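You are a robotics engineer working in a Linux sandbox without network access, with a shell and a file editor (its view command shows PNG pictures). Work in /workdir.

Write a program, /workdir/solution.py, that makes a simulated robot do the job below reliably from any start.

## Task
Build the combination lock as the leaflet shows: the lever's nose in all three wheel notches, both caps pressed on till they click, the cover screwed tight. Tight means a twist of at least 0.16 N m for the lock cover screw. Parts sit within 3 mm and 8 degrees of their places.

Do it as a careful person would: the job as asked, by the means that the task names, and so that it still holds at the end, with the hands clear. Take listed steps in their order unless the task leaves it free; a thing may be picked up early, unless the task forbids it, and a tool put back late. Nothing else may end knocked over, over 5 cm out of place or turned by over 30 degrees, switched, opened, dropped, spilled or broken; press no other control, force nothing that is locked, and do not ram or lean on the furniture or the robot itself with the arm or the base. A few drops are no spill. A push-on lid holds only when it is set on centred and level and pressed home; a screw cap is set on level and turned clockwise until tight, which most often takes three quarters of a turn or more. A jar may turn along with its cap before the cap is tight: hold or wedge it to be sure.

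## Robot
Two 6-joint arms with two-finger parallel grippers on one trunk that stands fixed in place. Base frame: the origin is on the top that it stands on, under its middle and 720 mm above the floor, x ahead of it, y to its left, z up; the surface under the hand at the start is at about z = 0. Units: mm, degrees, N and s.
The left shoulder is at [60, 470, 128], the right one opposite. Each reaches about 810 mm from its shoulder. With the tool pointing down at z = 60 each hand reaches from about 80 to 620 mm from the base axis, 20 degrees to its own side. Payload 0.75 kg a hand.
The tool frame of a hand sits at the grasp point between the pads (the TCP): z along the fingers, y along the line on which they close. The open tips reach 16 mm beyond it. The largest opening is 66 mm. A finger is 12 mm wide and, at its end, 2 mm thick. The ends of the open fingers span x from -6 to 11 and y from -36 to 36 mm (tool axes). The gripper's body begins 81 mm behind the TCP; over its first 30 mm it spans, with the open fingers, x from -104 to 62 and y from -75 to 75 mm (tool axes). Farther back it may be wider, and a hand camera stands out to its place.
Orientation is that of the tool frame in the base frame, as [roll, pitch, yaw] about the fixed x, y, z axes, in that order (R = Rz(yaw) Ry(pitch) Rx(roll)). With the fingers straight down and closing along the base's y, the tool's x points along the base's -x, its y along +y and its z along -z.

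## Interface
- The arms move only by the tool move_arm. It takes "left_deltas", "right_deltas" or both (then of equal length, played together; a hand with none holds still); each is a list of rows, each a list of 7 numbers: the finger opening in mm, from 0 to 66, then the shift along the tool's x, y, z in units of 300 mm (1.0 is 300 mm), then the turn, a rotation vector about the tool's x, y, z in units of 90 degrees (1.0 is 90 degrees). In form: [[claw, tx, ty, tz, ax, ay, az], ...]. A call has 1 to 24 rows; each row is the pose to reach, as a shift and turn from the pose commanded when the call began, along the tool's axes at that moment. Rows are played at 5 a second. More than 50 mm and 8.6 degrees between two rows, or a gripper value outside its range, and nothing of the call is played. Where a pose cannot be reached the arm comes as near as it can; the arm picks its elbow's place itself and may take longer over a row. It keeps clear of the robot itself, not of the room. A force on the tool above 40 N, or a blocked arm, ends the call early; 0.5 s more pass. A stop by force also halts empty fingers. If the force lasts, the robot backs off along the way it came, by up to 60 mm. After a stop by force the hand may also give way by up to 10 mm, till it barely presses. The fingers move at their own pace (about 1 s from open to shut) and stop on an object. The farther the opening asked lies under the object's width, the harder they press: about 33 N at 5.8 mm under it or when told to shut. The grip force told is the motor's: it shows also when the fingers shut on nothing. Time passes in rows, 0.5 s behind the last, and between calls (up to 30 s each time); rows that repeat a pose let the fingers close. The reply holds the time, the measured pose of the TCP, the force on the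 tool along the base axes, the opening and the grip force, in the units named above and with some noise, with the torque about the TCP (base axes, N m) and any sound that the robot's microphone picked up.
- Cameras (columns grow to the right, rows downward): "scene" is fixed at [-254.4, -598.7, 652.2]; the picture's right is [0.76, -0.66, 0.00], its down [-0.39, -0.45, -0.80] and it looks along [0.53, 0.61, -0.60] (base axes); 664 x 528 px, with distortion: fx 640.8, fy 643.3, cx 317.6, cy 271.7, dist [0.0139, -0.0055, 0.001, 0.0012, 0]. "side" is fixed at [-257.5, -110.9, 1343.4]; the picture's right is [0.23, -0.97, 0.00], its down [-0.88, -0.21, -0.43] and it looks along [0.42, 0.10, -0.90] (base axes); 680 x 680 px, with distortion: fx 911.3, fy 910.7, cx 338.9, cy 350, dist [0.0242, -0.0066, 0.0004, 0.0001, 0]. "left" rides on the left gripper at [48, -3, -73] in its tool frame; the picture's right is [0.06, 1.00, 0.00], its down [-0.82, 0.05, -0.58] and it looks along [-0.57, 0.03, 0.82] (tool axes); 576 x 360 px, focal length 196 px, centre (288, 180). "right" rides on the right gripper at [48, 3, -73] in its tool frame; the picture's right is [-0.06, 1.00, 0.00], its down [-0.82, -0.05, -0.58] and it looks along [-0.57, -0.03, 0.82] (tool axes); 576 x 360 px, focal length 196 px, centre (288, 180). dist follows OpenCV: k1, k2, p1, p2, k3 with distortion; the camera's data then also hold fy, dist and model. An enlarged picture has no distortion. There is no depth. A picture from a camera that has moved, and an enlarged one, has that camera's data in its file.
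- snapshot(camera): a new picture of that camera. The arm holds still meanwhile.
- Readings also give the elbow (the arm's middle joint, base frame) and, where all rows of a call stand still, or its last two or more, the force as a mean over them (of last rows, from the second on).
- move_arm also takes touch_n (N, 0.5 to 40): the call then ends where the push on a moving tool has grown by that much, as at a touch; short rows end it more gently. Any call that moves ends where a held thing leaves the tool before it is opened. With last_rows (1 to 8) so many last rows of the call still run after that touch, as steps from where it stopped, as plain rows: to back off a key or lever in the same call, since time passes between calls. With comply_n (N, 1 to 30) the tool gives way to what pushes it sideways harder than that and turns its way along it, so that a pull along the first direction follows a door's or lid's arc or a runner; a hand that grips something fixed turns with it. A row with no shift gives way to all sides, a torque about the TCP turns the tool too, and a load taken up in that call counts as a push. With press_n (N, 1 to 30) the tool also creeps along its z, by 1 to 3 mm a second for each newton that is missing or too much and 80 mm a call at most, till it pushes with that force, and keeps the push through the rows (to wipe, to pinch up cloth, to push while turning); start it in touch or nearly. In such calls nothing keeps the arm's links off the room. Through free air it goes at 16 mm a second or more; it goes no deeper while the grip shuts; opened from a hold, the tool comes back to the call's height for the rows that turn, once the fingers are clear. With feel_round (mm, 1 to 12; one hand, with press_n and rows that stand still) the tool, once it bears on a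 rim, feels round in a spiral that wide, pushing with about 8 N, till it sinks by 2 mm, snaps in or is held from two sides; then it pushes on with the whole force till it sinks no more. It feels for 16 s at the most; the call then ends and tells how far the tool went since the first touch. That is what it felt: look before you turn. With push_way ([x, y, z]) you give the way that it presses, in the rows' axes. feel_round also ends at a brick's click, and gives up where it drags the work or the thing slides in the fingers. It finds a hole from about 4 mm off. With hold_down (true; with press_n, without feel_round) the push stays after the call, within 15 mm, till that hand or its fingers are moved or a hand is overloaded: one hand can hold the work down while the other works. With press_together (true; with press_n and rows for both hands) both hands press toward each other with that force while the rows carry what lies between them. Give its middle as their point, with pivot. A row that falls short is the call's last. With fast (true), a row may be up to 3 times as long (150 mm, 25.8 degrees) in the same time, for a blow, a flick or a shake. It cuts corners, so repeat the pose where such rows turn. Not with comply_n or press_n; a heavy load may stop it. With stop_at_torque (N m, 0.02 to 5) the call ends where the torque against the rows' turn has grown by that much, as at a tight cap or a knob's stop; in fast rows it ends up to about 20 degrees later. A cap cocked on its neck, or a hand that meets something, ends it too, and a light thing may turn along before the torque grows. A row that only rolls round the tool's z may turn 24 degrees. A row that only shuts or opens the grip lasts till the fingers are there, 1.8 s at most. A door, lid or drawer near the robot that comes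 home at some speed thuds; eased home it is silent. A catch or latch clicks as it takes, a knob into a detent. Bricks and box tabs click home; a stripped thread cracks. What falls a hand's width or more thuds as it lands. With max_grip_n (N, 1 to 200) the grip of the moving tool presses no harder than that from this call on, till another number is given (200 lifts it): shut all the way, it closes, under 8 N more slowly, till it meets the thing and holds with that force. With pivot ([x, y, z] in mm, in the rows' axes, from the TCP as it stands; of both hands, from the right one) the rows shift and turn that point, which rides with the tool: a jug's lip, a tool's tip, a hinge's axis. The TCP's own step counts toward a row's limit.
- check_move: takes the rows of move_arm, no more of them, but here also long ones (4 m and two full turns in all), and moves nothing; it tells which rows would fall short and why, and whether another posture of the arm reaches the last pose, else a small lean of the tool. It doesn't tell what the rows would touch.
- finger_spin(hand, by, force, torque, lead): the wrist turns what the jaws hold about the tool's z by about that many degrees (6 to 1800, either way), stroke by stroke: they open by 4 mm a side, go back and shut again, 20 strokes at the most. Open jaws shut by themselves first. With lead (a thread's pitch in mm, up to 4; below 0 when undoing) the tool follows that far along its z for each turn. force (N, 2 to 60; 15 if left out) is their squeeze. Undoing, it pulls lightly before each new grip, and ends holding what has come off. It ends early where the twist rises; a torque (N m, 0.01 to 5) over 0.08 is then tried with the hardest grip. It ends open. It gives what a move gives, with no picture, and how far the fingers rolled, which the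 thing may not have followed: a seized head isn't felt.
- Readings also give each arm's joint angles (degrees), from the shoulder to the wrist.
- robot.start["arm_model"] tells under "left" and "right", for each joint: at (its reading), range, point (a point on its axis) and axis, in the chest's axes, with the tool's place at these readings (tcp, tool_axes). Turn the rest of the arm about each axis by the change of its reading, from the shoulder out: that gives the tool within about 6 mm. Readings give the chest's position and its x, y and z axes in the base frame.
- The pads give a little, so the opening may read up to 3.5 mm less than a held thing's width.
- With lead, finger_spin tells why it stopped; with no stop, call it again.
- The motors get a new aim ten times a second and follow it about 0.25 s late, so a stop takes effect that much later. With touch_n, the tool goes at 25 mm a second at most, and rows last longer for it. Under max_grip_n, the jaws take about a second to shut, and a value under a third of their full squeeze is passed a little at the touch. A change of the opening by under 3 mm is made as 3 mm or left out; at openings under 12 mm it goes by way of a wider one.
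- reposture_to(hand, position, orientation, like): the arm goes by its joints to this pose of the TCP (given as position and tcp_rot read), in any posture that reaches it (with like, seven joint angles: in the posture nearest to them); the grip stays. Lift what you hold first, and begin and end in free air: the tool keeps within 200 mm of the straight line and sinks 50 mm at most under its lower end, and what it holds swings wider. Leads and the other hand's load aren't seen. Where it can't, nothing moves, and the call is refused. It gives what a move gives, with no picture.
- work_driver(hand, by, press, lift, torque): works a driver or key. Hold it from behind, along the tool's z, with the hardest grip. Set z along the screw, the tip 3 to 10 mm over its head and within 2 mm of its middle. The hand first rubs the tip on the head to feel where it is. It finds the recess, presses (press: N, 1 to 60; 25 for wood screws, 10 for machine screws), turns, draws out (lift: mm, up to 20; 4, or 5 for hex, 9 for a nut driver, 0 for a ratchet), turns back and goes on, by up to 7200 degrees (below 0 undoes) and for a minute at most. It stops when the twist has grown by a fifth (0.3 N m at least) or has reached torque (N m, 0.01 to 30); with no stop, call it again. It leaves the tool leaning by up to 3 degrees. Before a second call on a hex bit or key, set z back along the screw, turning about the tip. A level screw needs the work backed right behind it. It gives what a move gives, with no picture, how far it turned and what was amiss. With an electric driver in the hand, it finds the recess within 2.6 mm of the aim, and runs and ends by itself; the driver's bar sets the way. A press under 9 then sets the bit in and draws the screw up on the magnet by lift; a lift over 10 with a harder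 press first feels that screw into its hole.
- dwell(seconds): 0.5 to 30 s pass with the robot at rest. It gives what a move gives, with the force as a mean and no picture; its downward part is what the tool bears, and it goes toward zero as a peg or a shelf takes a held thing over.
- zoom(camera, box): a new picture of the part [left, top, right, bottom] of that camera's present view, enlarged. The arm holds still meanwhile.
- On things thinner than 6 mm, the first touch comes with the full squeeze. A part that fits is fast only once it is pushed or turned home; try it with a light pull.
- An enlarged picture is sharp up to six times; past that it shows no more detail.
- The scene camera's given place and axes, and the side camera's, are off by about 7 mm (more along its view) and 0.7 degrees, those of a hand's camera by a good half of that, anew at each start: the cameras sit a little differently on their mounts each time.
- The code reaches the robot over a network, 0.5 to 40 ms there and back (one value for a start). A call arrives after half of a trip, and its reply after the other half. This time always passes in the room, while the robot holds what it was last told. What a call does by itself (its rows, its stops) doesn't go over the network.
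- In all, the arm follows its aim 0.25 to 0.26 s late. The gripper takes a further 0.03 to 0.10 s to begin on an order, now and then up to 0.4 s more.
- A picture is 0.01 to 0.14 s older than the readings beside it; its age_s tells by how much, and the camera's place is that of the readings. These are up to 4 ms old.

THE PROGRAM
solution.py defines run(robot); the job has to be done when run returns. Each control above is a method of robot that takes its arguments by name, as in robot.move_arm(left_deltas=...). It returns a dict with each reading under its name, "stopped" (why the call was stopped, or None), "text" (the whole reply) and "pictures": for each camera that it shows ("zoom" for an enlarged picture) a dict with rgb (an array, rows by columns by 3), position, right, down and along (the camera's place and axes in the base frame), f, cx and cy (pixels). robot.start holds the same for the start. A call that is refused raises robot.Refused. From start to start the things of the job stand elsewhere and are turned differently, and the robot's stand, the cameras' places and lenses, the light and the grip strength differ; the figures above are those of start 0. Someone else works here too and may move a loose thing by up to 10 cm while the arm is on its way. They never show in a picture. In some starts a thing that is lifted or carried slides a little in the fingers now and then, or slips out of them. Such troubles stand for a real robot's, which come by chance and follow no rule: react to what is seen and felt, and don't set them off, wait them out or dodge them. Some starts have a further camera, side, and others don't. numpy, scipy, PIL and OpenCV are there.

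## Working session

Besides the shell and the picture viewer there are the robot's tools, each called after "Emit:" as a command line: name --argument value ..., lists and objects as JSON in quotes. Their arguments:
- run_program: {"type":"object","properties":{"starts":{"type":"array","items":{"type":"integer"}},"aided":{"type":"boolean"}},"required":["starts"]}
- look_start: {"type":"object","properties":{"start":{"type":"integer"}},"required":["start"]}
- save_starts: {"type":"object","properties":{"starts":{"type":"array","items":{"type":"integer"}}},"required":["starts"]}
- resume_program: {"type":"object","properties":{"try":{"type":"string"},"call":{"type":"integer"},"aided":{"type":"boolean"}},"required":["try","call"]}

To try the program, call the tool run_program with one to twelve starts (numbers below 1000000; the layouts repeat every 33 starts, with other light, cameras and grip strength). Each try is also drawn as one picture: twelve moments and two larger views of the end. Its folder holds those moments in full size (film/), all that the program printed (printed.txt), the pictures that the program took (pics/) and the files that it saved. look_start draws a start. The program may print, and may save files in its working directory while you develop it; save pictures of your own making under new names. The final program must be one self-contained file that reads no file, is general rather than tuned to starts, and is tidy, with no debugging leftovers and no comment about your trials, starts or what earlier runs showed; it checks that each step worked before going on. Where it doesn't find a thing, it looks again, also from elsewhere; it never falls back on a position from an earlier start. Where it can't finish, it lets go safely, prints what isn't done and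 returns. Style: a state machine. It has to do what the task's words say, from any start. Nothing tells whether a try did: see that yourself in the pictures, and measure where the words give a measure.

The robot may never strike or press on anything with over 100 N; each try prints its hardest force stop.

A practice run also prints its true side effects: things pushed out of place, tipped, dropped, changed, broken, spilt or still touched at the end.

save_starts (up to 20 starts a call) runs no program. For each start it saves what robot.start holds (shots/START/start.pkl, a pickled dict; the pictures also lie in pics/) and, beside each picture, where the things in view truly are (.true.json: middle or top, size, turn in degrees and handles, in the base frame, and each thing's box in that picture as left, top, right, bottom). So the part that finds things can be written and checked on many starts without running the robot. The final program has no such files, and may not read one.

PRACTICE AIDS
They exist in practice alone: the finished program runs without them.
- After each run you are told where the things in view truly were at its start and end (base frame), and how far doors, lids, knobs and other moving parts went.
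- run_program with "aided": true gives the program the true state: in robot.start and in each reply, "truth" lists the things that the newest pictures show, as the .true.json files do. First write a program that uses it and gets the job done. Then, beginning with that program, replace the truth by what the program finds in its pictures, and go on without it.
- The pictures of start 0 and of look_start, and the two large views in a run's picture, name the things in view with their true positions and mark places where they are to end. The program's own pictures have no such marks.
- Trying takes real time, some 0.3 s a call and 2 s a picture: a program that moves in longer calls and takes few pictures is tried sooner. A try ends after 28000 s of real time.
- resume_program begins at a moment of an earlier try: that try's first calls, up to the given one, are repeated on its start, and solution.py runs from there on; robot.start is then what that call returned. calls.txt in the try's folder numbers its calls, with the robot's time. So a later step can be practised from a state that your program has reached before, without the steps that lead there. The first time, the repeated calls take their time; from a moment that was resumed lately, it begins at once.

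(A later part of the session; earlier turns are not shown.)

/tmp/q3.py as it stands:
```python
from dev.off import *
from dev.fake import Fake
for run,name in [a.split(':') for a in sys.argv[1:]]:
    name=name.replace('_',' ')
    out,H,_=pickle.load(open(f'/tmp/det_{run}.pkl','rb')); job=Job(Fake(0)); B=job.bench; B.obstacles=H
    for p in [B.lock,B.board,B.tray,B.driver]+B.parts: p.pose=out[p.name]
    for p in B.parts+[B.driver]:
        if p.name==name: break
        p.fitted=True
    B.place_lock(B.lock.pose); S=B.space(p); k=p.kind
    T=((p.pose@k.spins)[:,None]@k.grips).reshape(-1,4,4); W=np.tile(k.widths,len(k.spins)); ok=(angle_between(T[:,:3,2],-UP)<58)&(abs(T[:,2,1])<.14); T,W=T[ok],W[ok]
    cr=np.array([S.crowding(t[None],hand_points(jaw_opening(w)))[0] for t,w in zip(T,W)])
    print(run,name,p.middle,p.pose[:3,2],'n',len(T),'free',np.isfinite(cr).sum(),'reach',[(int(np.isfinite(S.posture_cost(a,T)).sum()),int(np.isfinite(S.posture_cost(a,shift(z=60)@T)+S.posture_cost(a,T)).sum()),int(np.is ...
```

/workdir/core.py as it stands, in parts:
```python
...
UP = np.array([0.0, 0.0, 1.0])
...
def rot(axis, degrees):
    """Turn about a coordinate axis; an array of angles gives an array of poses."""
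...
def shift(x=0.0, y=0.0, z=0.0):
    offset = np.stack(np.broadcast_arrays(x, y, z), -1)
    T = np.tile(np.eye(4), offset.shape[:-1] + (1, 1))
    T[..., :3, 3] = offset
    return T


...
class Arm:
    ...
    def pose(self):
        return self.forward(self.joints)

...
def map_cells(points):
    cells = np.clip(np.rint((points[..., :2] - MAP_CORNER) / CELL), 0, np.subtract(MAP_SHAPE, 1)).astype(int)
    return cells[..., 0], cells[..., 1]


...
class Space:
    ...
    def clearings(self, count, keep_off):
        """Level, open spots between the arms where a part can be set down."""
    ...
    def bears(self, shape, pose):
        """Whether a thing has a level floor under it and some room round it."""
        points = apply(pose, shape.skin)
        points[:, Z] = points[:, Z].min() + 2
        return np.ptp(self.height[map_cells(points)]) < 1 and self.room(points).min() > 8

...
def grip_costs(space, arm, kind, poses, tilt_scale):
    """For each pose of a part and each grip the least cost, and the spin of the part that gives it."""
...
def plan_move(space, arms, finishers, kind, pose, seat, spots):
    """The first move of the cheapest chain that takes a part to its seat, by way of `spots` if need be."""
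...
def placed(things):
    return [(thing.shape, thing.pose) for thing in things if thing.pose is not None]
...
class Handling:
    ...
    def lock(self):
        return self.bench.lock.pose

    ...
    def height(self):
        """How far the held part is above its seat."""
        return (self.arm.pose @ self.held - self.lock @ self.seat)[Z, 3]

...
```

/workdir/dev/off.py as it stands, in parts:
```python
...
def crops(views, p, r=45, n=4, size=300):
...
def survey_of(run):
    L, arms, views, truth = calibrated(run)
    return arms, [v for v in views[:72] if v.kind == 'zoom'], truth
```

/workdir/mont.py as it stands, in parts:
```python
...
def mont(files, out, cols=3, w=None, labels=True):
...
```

```bash
cd /workdir && cat >> /tmp/q3.py <<'EOF'
    goal=B.lock.pose@p.target if p.seat is not None else shift(300, 0, 210) @ rot(Z, 90) @ rot(Y, 60) @ shift(z=-120)
    spots=S.clearings(4,placed([B.tray])); m=plan_move(S,job.arms,job.arms,k,p.pose,goal,spots); print('   cost',m.cost,'pick',[np.isfinite(grip_costs(S,a,k,p.pose[None],35)[0]).sum() for a in job.arms])
    if k is screw:
        st=np.array([shift(*spots[0]+1.5*UP)@r for r in k.rests]); c=grip_costs(S,job.arms[1],k,st,35)[0]; print('   station',[S.bears(k.shape,s) for s in st],np.isfinite(c).sum(1),'both',np.isfinite(c.sum(0)).sum())
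    if run=='026_start16':
        i,j=map_cells(p.middle); print(S.height[i-9:i+10:3,j-24:j+24:2].astype(int))
        arms,views,truth=survey_of(run); mont(crops(views,p.middle,60,4,400),'pics/m1.png',4)
EOF
./py -W ignore /tmp/q3.py 026_start14:screw_2 026_start16:screw_2 008_start19:screw_1 026_start12:screw_2 008_start22:screwdriver | grep -v free
```

```text
   cost 11.863068100489638 pick [np.int64(28), np.int64(57)]
   station [np.True_, np.True_] [44 31] both 0
   cost inf pick [np.int64(0), np.int64(0)]
   station [np.True_, np.True_] [122  32] both 0
[[75 75 62 62 50  0  0  0  0  0  0  0  0  0  0  0  0  0  0  0  0  0  0  0]
 [75 75 62 62 50  0  0  0  0  0  0  0  0  0  0  0  0  0  0  0  0  0  0  0]
 [90 75 62 62 50  0  0  0  0  0  0  0  0  0  0  0  0  0  0  0  0  0  0  0]
 [90 75 62 62 50  0  0  0  0  0  0  0  0  0  0  0  0  0  0  0  0  0  0  0]
 [90 75 62 62 50  0  0  0  0  0  0  0  0  0  0  0  0  0  0  0  0  0  0  0]
 [90 75 62 50  0  0  0  0  0  0  0  0  0  0  0  0  0  0  0  0  0  0  0  0]
 [75 75 62 50  0  0  0  0  0  0  0  0  0  0  0  0  0  0  0  0  0  0  0  0]]
   cost inf pick [np.int64(0), np.int64(7)]
   station [np.True_, np.True_] [52 31] both 0
   cost 20.545659782795333 pick [np.int64(0), np.int64(1)]
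   station [np.True_, np.True_] [55 32] both 0
   cost 13.233990750194687 pick [np.int64(0), np.int64(3)]
```

View /workdir/pics/m1.png

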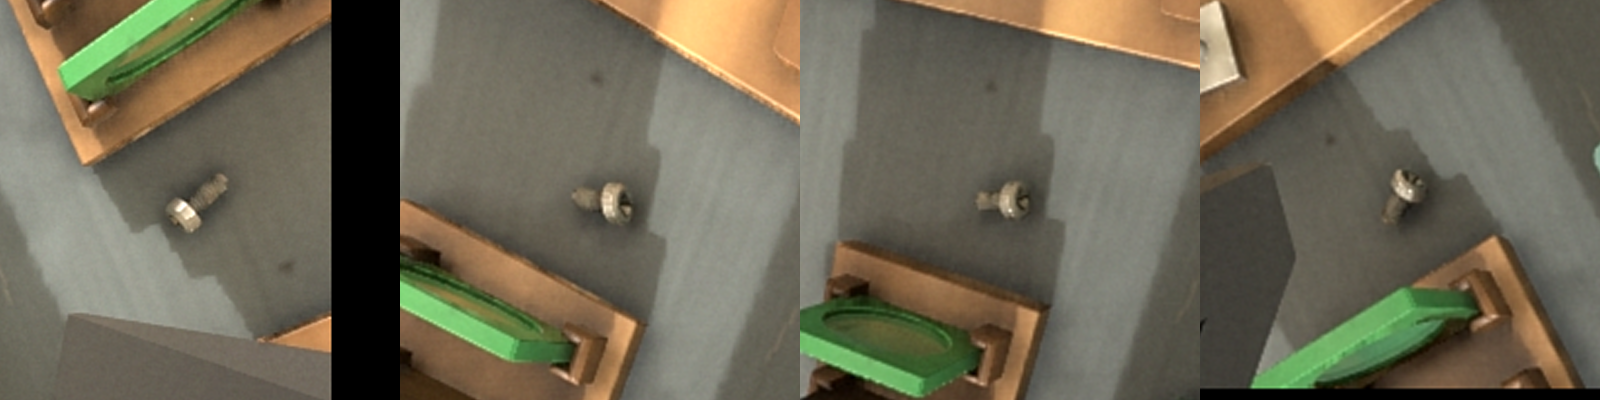

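```bash
cd /workdir && ls && wc -l src/*.py dev/*.py
```

```text
build.py
core.py
ctl.py
dev
exp
kfit.py
mont.py
ortho.py
pics
py
runs
sfm.py
shots
solution.py
src
start0
    26 src/00_head.py
    67 src/10_geometry.py
   198 src/20_arm.py
   177 src/30_camera.py
   240 src/40_shape.py
   170 src/50_parts.py
   205 src/60_space.py
   350 src/70_bench.py
   191 src/75_handling.py
   420 src/80_job.py
    27 dev/det.py
    68 dev/e10.py
    65 dev/e5.py
    24 dev/e6.py
     8 dev/e7.py
     8 dev/e8.py
    13 dev/e9.py
     7 dev/ed.py
    24 dev/fake.py
    46 dev/h.py
     1 dev/known.py
    24 dev/log.py
     2 dev/mk.py
   111 dev/off.py
    41 dev/plan.py
    19 dev/prep.py
    15 dev/ref.py
  2547 total
```

```bash
cd /workdir && cat src/00_head.py src/10_geometry.py src/20_arm.py src/30_camera.py
```

```text
"""Build the combination lock with a two-armed robot.

The arms first calibrate their joints and hand cameras on pictures of the bench and map it.
A state machine then takes the parts in the leaflet's order: find, pick, relay or stand up
where needed, fit, verify. Lengths are in mm, angles in degrees, poses are 4 x 4 matrices.
"""
from collections import Counter
from dataclasses import dataclass
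from functools import cached_property, lru_cache
from itertools import islice, product

import cv2
import numpy as np
from scipy import ndimage, sparse
from scipy.sparse.csgraph import connected_components
from scipy.spatial import ConvexHull
from scipy.spatial.transform import Rotation

X, Y, Z = 0, 1, 2
UP = np.array([0.0, 0.0, 1.0])


class Trouble(Exception):
    """A step did not work out."""


# ---------------------------------------------------------------- geometry

def rot(axis, degrees):
    """Turn about a coordinate axis; an array of angles gives an array of poses."""
    angle = np.radians(degrees)
    T = np.zeros(np.shape(angle) + (4, 4))
    i, j = (axis + 1) % 3, (axis + 2) % 3
    T[..., axis, axis] = T[..., 3, 3] = 1
    T[..., i, i] = T[..., j, j] = np.cos(angle)
    T[..., j, i], T[..., i, j] = np.sin(angle), -np.sin(angle)
    return T


def shift(x=0.0, y=0.0, z=0.0):
    offset = np.stack(np.broadcast_arrays(x, y, z), -1)
    T = np.tile(np.eye(4), offset.shape[:-1] + (1, 1))
    T[..., :3, 3] = offset
    return T


def make_pose(position, matrix):
    T = shift(*position)
    T[:3, :3] = Rotation.from_matrix(matrix).as_matrix()
    return T


def small_pose(step):
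    """Pose from a shift and a rotation vector."""
    return make_pose(step[:3], Rotation.from_rotvec(step[3:], degrees=True).as_matrix())


def pose_step(T):
    """Shift and rotation vector of a pose."""
    turn = Rotation.from_matrix(T[..., :3, :3]).as_rotvec(degrees=True)
    return np.concatenate([T[..., :3, 3], turn], -1)


def apply(T, points):
    return np.asarray(points) @ np.swapaxes(T[..., :3, :3], -1, -2) + T[..., None, :3, 3].reshape(
        T.shape[:-2] + (1,) * (np.ndim(points) - 1) + (3,))


def unit(vectors):
    return vectors / np.maximum(norm(vectors, axis=-1, keepdims=True), 1e-9)


def angle_between(a, b):
    return np.degrees(np.arccos(np.clip(np.sum(unit(a) * unit(b), -1), -1, 1)))


def wrap(degrees):
    return (degrees + 180) % 360 - 180


def heading(vector):
    return np.degrees(np.arctan2(vector[..., Y], vector[..., X]))


def grid(*axes):
    """All combinations of the given values, one flat array for each axis."""
    return [a.ravel().astype(float) for a in np.meshgrid(*axes, indexing='ij')]


inv, norm = np.linalg.inv, np.linalg.norm
DOWN = rot(Y, 180)


# ---------------------------------------------------------------- arms

UPPER_ARM, FOREARM, HAND_LENGTH, ELBOW_CRANK = 305.9, 300.0, 199.74, 11.22
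JOINT_LOW = np.array([-170, -100, 20, -110, 14, -170])
JOINT_HIGH = np.array([170, 66, 172, 110, 122, 170])
DEAD_BAND = np.array([0.3, 0.5, 0.5, 0.2, 0.2, 0.35])
RUN_UP = np.array([0.6, 0, 0, 1.0, 0, 1.0])
LINK_WEIGHTS = (1.06e-3, 0.7e-3, 1.2e-3)
ROW_TURN, MAX_ROWS, WIDE_OPEN = 6.0, 24, 66.0


class Link:
    """The robot's controls, with the newest readings kept."""

    def __init__(self, robot):
        self.robot, self.reading, self.clicks = robot, robot.start, 0

    def call(self, control, **arguments):
        try:
            reply = getattr(self.robot, control)(**arguments)
        except self.robot.Refused as refusal:
            raise Trouble(f'{control} was refused: {refusal}') from refusal
        if 'left_position' in reply:
            self.reading = reply
            self.clicks += any(line.startswith('heard') and ('snap' in line or 'click' in line)
                               for line in reply['text'].splitlines())
        return reply


class Arm:
    """One arm. Poses and joints are true ones, that is readings corrected by the calibration."""

    def __init__(self, link, side):
        self.link, self.side = link, side
        self.sign = -1 if side == 'left' else 1
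        self.shoulder = np.array([60.0, -470.0 * self.sign, 128.0])
        self.offset = np.zeros(6)
        self.trim = np.zeros(6)
        self.opening = WIDE_OPEN
        self.command = self.read_joints()
        self.aim = self.command.copy()
        self.in_step = False
        picture = link.reading['pictures'][side]
        self.lens = np.array([picture['cx'], picture['cy'], picture['f']], float)
        self.frame = np.array(np.shape(picture['rgb'])[1::-1])
        self.told_mount = inv(self.read_pose()) @ told_camera(picture)
        self.mount = self.told_mount.copy()

    def frames(self, joints):
        """Poses of the shoulder, the elbow, the wrist's three joints and the tool."""
        q = np.moveaxis(np.asarray(joints, float), -1, 0)
        waist = shift(*self.shoulder) @ rot(Z, self.sign * q[0])
        elbow = waist @ rot(Y, q[1] + ELBOW_CRANK) @ shift(z=UPPER_ARM)
        wrist = elbow @ rot(Y, q[2] - 90 - ELBOW_CRANK) @ shift(x=FOREARM)
        hand = wrist @ rot(X, self.sign * q[3]) @ rot(Y, q[4]) @ rot(X, self.sign * q[5])
        return elbow, wrist, hand @ rot(Y, 90) @ shift(z=HAND_LENGTH)

    def forward(self, joints):
        return self.frames(joints)[-1]

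    def inverse(self, T):
        """Joints for tool poses, elbow up; NaN where out of reach."""
        wrist = T[..., :3, 3] - HAND_LENGTH * T[..., :3, Z] - self.shoulder
        out, high = norm(wrist[..., :2], axis=-1), wrist[..., Z]
        span = np.hypot(out, high)
        cosine = (UPPER_ARM ** 2 + span ** 2 - FOREARM ** 2) / (2 * UPPER_ARM * span)
        lean = np.arctan2(out, high) - np.arccos(np.where(abs(cosine) < 1, cosine, np.nan))
        pitch = np.degrees(np.arctan2(UPPER_ARM * np.cos(lean) - high, out - UPPER_ARM * np.sin(lean)))
        W = rot(Y, -pitch) @ rot(Z, -heading(wrist)) @ T @ rot(Y, -90)
        second = np.degrees(lean) - ELBOW_CRANK
        return np.stack([self.sign * heading(wrist), second, pitch + 90 - second,
                         self.sign * np.degrees(np.arctan2(W[..., 1, 0], -W[..., 2, 0])),
                         np.degrees(np.arccos(np.clip(W[..., 0, 0], -1, 1))),
                         self.sign * np.degrees(np.arctan2(W[..., 0, 1], W[..., 0, 2]))], -1)

    def read(self, name):
        return self.link.reading[f'{self.side}_{name}']

    def read_pose(self):
        turn = Rotation.from_euler('xyz', self.read('tcp_rot'), degrees=True)
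        return make_pose(self.read('position'), turn.as_matrix())

    def read_joints(self):
        return self.inverse(self.read_pose())

    @property
    def joints(self):
        return self.read_joints() + self.offset

    @property
    def pose(self):
        return self.forward(self.joints)

    def command_for(self, joints):
        """The command under which the arm hangs at these joints."""
        nudged = joints + np.vstack([np.zeros(6), 0.1 * np.eye(6)])
        energy = sum(weight * frame[:, Z, 3] for weight, frame in zip(LINK_WEIGHTS, self.frames(nudged)))
        return joints - self.offset + self.trim + (energy[1:] - energy[0]) / np.radians(0.1)

    def send(self, commands, **options):
        """Play joint commands as rows; tells whether all of them were played."""
        for first in range(0, len(commands), MAX_ROWS):
            chunk = np.array(commands[first:first + MAX_ROWS])
            steps = pose_step(inv(self.forward(self.command)) @ self.forward(chunk))
            rows = [[float(self.opening), *map(float, step / ([300] * 3 + [90] * 3))] for step in steps]
            reply = self.link.call('move_arm', **{f'{self.side}_deltas': rows}, **options)
            self.command = chunk[-1]
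            if reply['stopped'] or 'out of reach' in reply['text']:
                self.lose_step()
                return False
        return True

    def lose_step(self):
        """After a stop the robot holds the arm where it is; count further rows from there."""
        self.aim = self.joints
        self.command, self.in_step = self.command_for(self.aim), False

    def regain_step(self):
        """In free air, give the arm an absolute command so that relative rows add up again."""
        self.aim, self.trim = self.joints, np.zeros(6)
        self.command = self.command_for(self.aim)
        T = self.forward(self.command)
        angles = Rotation.from_matrix(T[:3, :3]).as_euler('xyz', degrees=True)
        self.link.call('reposture_to', hand=self.side, position=T[:3, 3].tolist(),
                       orientation=angles.tolist(), like=np.insert(self.command, 2, 0).tolist())
        self.in_step = True

    def between(self, path, speed):
        """Joints along a path of waypoints, at most `speed` mm or a row's turn apart."""
        fine = np.vstack([np.linspace(a, b, 8, endpoint=False) for a, b in zip(path, path[1:])] + [path[-1]])
        poses = self.forward(fine)
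        steps = pose_step(inv(poses[:-1]) @ poses[1:])
        effort = np.maximum(norm(steps[:, :3], axis=1) / speed, norm(steps[:, 3:], axis=1) / ROW_TURN)
        clock = np.r_[0, np.cumsum(effort + 1e-9)]
        ticks = np.linspace(0, clock[-1], int(np.ceil(clock[-1])) + 1)[1:]
        return np.array([np.interp(ticks, clock, joint) for joint in fine.T]).T

    def follow(self, *legs, **options):
        """Play legs of (waypoints, speed), leading each moving joint by its friction."""
        commands, drive = [], np.zeros(6)
        for waypoints, speed in legs:
            if np.isnan(waypoints).any():
                raise Trouble('a pose is out of reach')
            for aim in self.between(np.vstack([self.aim, waypoints]), speed):
                drive, self.aim = np.clip(drive + (aim - self.aim) / 0.1, -1, 1), aim
                commands.append(self.command_for(aim) + DEAD_BAND * drive)
        return self.send(commands + commands[-1:], **options)

    def straight(self, start, end):
        """Waypoints on the line between two poses."""
        step = pose_step(inv(start) @ end)
        count = int(norm(step[:3]) / 12) + 1
        return self.inverse(np.array([start @ small_pose(step * k / count) for k in range(1, count + 1)]))

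    def go(self, T, speed=15.0, **options):
        return self.follow((self.straight(self.forward(self.aim), T), speed), **options)

    def come_down(self, T, clear=0.0, speed=5.0):
        """Come down onto a pose, each joint from the same side every time and in line from `clear` above it."""
        above, in_line = shift(z=clear + 14) @ T, shift(z=clear) @ T
        approach = self.straight(self.forward(self.aim), above)
        run_up = approach[-1:] - RUN_UP
        descent = np.vstack([self.straight(above, in_line), self.straight(in_line, T)])
        return self.follow((approach, 18), (run_up, 18), (descent, speed))

    def learn_trim(self, gain):
        self.trim -= np.clip(gain * (self.joints - self.aim), -1, 1)

    def land(self, T, tolerance, clear=0.0, tries=4):
        """Come down onto a pose in free air, again and again until it is met."""
        for attempt in range(tries):
            if not self.come_down(T, clear):
                raise Trouble('the arm met something on its way down')
            error = self.pose[:3, 3] - T[:3, 3]
            note('  land', error, (self.joints - self.aim)) #dev
            self.learn_trim(0.5 if attempt else 0.8)
            if norm(error * (1, 1, 0.7)) < tolerance:
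                break
        return error

    def roll(self, degrees):
        """Turn the last joint alone."""
        steps = np.outer(np.linspace(0, degrees, int(abs(degrees) / 20) + 2)[1:], np.eye(6)[5])
        self.aim = self.aim + steps[-1]
        if not self.send(self.command + steps):
            raise Trouble('the wrist was stopped')

    def grip(self, opening):
        """Work the fingers on the spot; gives the opening they reach."""
        self.opening = float(np.clip(opening, 0, WIDE_OPEN))
        self.send([self.command] * 2)
        return self.read('grip_width')


def told_camera(picture):
    return make_pose(picture['position'], np.array([picture['right'], picture['down'], picture['along']]).T)


# ---------------------------------------------------------------- cameras and their calibration

class View:
    """A hand camera's picture and the true pose it was taken from."""

    def __init__(self, arm, picture):
        self.arm, self.rgb = arm, np.asarray(picture['rgb'], np.uint8)
        self.focal = float(picture['f'])
        self.centre = np.array([picture['cx'], picture['cy']]) - 0.5
        self.size = np.array(self.rgb.shape[1::-1])
        self.told_joints = arm.inverse(told_camera(picture) @ inv(arm.told_mount))
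        self.width = self.gap = arm.read('grip_width')
        self.correction = np.eye(4)
        self.update()

    def update(self):
        self.pose = self.arm.forward(self.told_joints + self.arm.offset) @ self.arm.mount @ self.correction
        self.tool = self.pose @ inv(self.arm.mount)
        self.eye = self.pose[:3, 3]

    @property
    def fingers(self):
        return finger_shape(round(self.gap, 1)), self.tool

    def project(self, points):
        """Pixels and depths of points."""
        local = (points - self.eye) @ self.pose[:3, :3]
        depth = np.maximum(local[..., 2:], 1e-3)
        return self.focal * local[..., :2] / depth + self.centre, depth[..., 0]

    def inside(self, pixels, margin=2):
        return np.all((pixels >= margin) & (pixels < self.size - 1 - margin), -1)

    def on_plane(self, pixel, height):
        ray = self.pose[:3, :3] @ np.append((np.asarray(pixel) - self.centre) / self.focal, 1)
        return self.eye + ray * (height - self.eye[Z]) / ray[Z]

    def homography(self, corner, cell, height):
        """From a level grid (rows along x, columns along y) to pixels."""
        plane = np.array([[0, cell, corner[X]], [cell, 0, corner[Y]], [0, 0, height]], float)
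        plane[:, 2] -= self.eye
        lens = np.array([[self.focal, 0, self.centre[0]], [0, self.focal, self.centre[1]], [0, 0, 1]])
        return lens @ self.pose[:3, :3].T @ plane

    def from_above(self, image, corner, cell, shape, height):
        """An image of this view laid onto a level grid."""
        return cv2.warpPerspective(image, self.homography(corner, cell, height), shape[::-1],
                                   flags=cv2.INTER_LINEAR | cv2.WARP_INVERSE_MAP)


def take_view(arm, points=None):
    """A picture from a hand's camera, enlarged round the given points."""
    if points is None:
        return View(arm, arm.link.call('snapshot', camera=arm.side)['pictures'][arm.side])
    local = apply(inv(arm.pose @ arm.mount), points)
    pixels = np.clip(arm.lens[:2] + arm.lens[2] * local[:, :2] / np.maximum(local[:, 2:], 1), 0, arm.frame)
    size = arm.frame * np.clip(np.ceil(72 * (np.ptp(pixels, axis=0) / arm.frame).max()) / 72, 1 / 6, 1)
    corner = np.clip(np.rint((pixels.min(0) + pixels.max(0) - size) / 2), 0, arm.frame - size)
    box = np.rint(np.r_[corner, corner + size]).astype(int).tolist()
    return View(arm, arm.link.call('zoom', camera=arm.side, box=box)['pictures']['zoom'])


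def bench_features(view, cell=0.7, size=720):
    """Upright SIFT features of a view laid onto the bench: pixels, places and descriptors."""
    corner = view.on_plane(view.size / 2, 0)[:2] - cell * size / 2
    grey = cv2.cvtColor(view.rgb, cv2.COLOR_RGB2GRAY).astype(np.float32)
    grey = np.clip(120 * (grey / np.median(grey)) ** 0.6, 1, 255)
    flat = view.from_above(grey, corner, cell, (size, size), 5).astype(np.uint8)
    sift = cv2.SIFT_create(1300, contrastThreshold=0.008)
    found = sift.detect(flat, cv2.erode((flat > 0).astype(np.uint8), np.ones((15, 15))))
    keys = list({key.pt: key for key in found}.values())
    for key in keys:
        key.angle = 0
    keys, descriptors = sift.compute(flat, keys)
    if len(keys) < 12:
        return np.zeros((0, 2)), np.zeros((0, 2)), np.zeros((0, 128), np.float32)
    spots = np.array([key.pt for key in keys]) - 0.25
    places = corner + cell * spots[:, ::-1]
    pixels, _ = view.project(np.c_[places, np.full(len(places), 5)])
    return pixels, places, np.sqrt(descriptors / descriptors.sum(1, keepdims=True))


def match_features(first, second, reach=75):
    """Index pairs of the features that two views share."""
    (_, here, mine), (_, there, yours) = first, second
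    if min(len(here), len(there)) < 12 or norm(here.mean(0) - there.mean(0)) > 330:
        return np.zeros((0, 2), int)
    likeness = mine @ yours.T
    for axis in (X, Y):
        likeness *= abs(here[:, axis, None].astype(np.float32) - there[:, axis].astype(np.float32)) < reach
    rows, best = np.arange(len(here)), likeness.argmax(1)
    top, mutual = likeness[rows, best], likeness.argmax(0)[best] == rows
    likeness[rows, best] = 0
    good = rows[mutual & (top > 0.88) & (1 - top < 0.7 * (1 - likeness.max(1)))]
    if len(good) >= 12:
        _, agree = cv2.findHomography(here[good], there[best[good]], cv2.RANSAC, 4.0)
        if agree is not None and agree.sum() >= 12:
            return np.c_[good, best[good]][agree.ravel() > 0]
    return np.zeros((0, 2), int)


def feature_tracks(views):
    """Landmarks seen three times or more: for each sighting its view, landmark and pixel; their places."""
    features = [bench_features(view) for view in views]
    first = np.cumsum([0] + [len(f[0]) for f in features])
    pairs = np.vstack([match_features(features[i], features[j]) + first[[i, j]]
                       for i in range(len(views)) for j in range(i)])
    graph = sparse.coo_matrix((np.ones(len(pairs)), pairs.T), shape=(first[-1], first[-1]))
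    label = connected_components(graph, directed=False)[1]
    keep = np.bincount(label)[label] >= 3
    if keep.sum() < 300:
        raise Trouble('the pictures of the bench do not overlap')
    landmark = np.unique(label[keep], return_inverse=True)[1]
    pixels, places = (np.vstack([f[k] for f in features])[keep] for k in (0, 1))
    points = np.zeros((landmark.max() + 1, 3))
    points[landmark, :2] = places
    return np.repeat(np.arange(len(views)), np.diff(first))[keep], landmark, pixels, points


def camera_slopes(view):
    """How the camera moves, in its own axes, with the six joint offsets and with its mount."""
    joints = view.told_joints + view.arm.offset + 0.01 * np.eye(6)
    moved = view.arm.forward(joints) @ view.arm.mount @ view.correction
    return np.c_[100 * pose_step(inv(view.pose) @ moved).T, np.eye(6)]


def adjust_bundle(arms, views, tracks, tolerances, mount_spread):
    """Fit joint offsets, camera mounts and landmarks to the sightings; gives the median error in pixels."""
    seen_in, landmark, pixels, points = tracks
    mounts = [arm.mount for arm in arms]
    count, rows = len(views), np.repeat(np.arange(2 * len(pixels)), 9)
    columns = np.c_[6 * seen_in[:, None] + np.arange(6), 6 * count + 3 * landmark[:, None] + np.arange(3)]
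    spread = np.r_[np.tile([3.0] * 6 + [mount_spread] * 3 + [0.4] * 3, len(arms)),
                   np.tile([0.3] * 3 + [0.06] * 3, count)]
    stiffness = (0.4 / spread) ** 2
    focal = np.array([view.focal for view in views])[seen_in, None]
    centre = np.array([view.centre for view in views])[seen_in]
    for tolerance in tolerances:
        poses = np.array([view.pose for view in views])[seen_in]
        local = np.einsum('nji,nj->ni', poses[:, :3, :3], points[landmark] - poses[:, :3, 3])
        error = pixels - centre - focal * local[:, :2] / local[:, 2:]
        weight = 1 / np.sqrt(1 + (error ** 2).sum(1) / tolerance ** 2)
        slope = np.zeros((len(local), 2, 3))
        slope[:, 0, 0] = slope[:, 1, 1] = focal[:, 0] / local[:, 2]
        slope[:, :, 2] = -focal * local[:, :2] / local[:, 2:] ** 2
        slope *= weight[:, None, None]
        blocks = np.concatenate([-slope, np.radians(np.cross(slope, local[:, None])),
                                 np.einsum('nak,njk->naj', slope, poses[:, :3, :3])], 2)
        jacobian = sparse.csr_matrix((blocks.ravel(), (rows, np.repeat(columns, 2, 0).ravel())))
        on_bench = np.zeros_like(points) + 1e-5
        on_bench[:, Z] += 0.1 / tolerance ** 2 / (1 + (points[:, Z] / (2 * tolerance)) ** 2) ** 2
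        normal = (jacobian.T @ jacobian + sparse.diags(np.r_[np.zeros(6 * count), on_bench.ravel()])).tocsr()
        pull = jacobian.T @ (error * weight[:, None]).ravel()
        pull[6 * count + Z::3] -= on_bench[:, Z] * points[:, Z]
        cameras, marks = slice(6 * count), slice(6 * count, None)
        loose = normal[marks, marks].tobsr((3, 3))
        loose.data[:] = inv(loose.data)
        coupling = normal[cameras, marks]
        reduced = normal[cameras, cameras].toarray() - (coupling @ loose @ coupling.T).toarray()
        chain = np.c_[np.zeros((6 * count, 12 * len(arms))), np.eye(6 * count)]
        for i, view in enumerate(views):
            k = arms.index(view.arm)
            chain[6 * i:6 * i + 6, 12 * k:12 * k + 12] = camera_slopes(view)
        now = np.concatenate([np.r_[arm.offset, pose_step(inv(mount) @ arm.mount)] for arm, mount in zip(arms, mounts)]
                             + [pose_step(view.correction) for view in views])
        step = np.linalg.solve(chain.T @ reduced @ chain + np.diag(stiffness),
                               chain.T @ (pull[cameras] - coupling @ (loose @ pull[marks])) - stiffness * now)
        points += np.clip(loose @ (pull[marks] - coupling.T @ (chain @ step)), -40, 40).reshape(-1, 3)
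        for arm, change in zip(arms, step[:12 * len(arms)].reshape(-1, 12)):
            arm.offset, arm.aim = arm.offset + change[:6], arm.aim + change[:6]
            arm.mount = arm.mount @ small_pose(change[6:])
        for view, change in zip(views, step[12 * len(arms):].reshape(-1, 6)):
            view.correction = view.correction @ small_pose(change)
            view.update()
    return float(np.median(norm(error, axis=1)))
```

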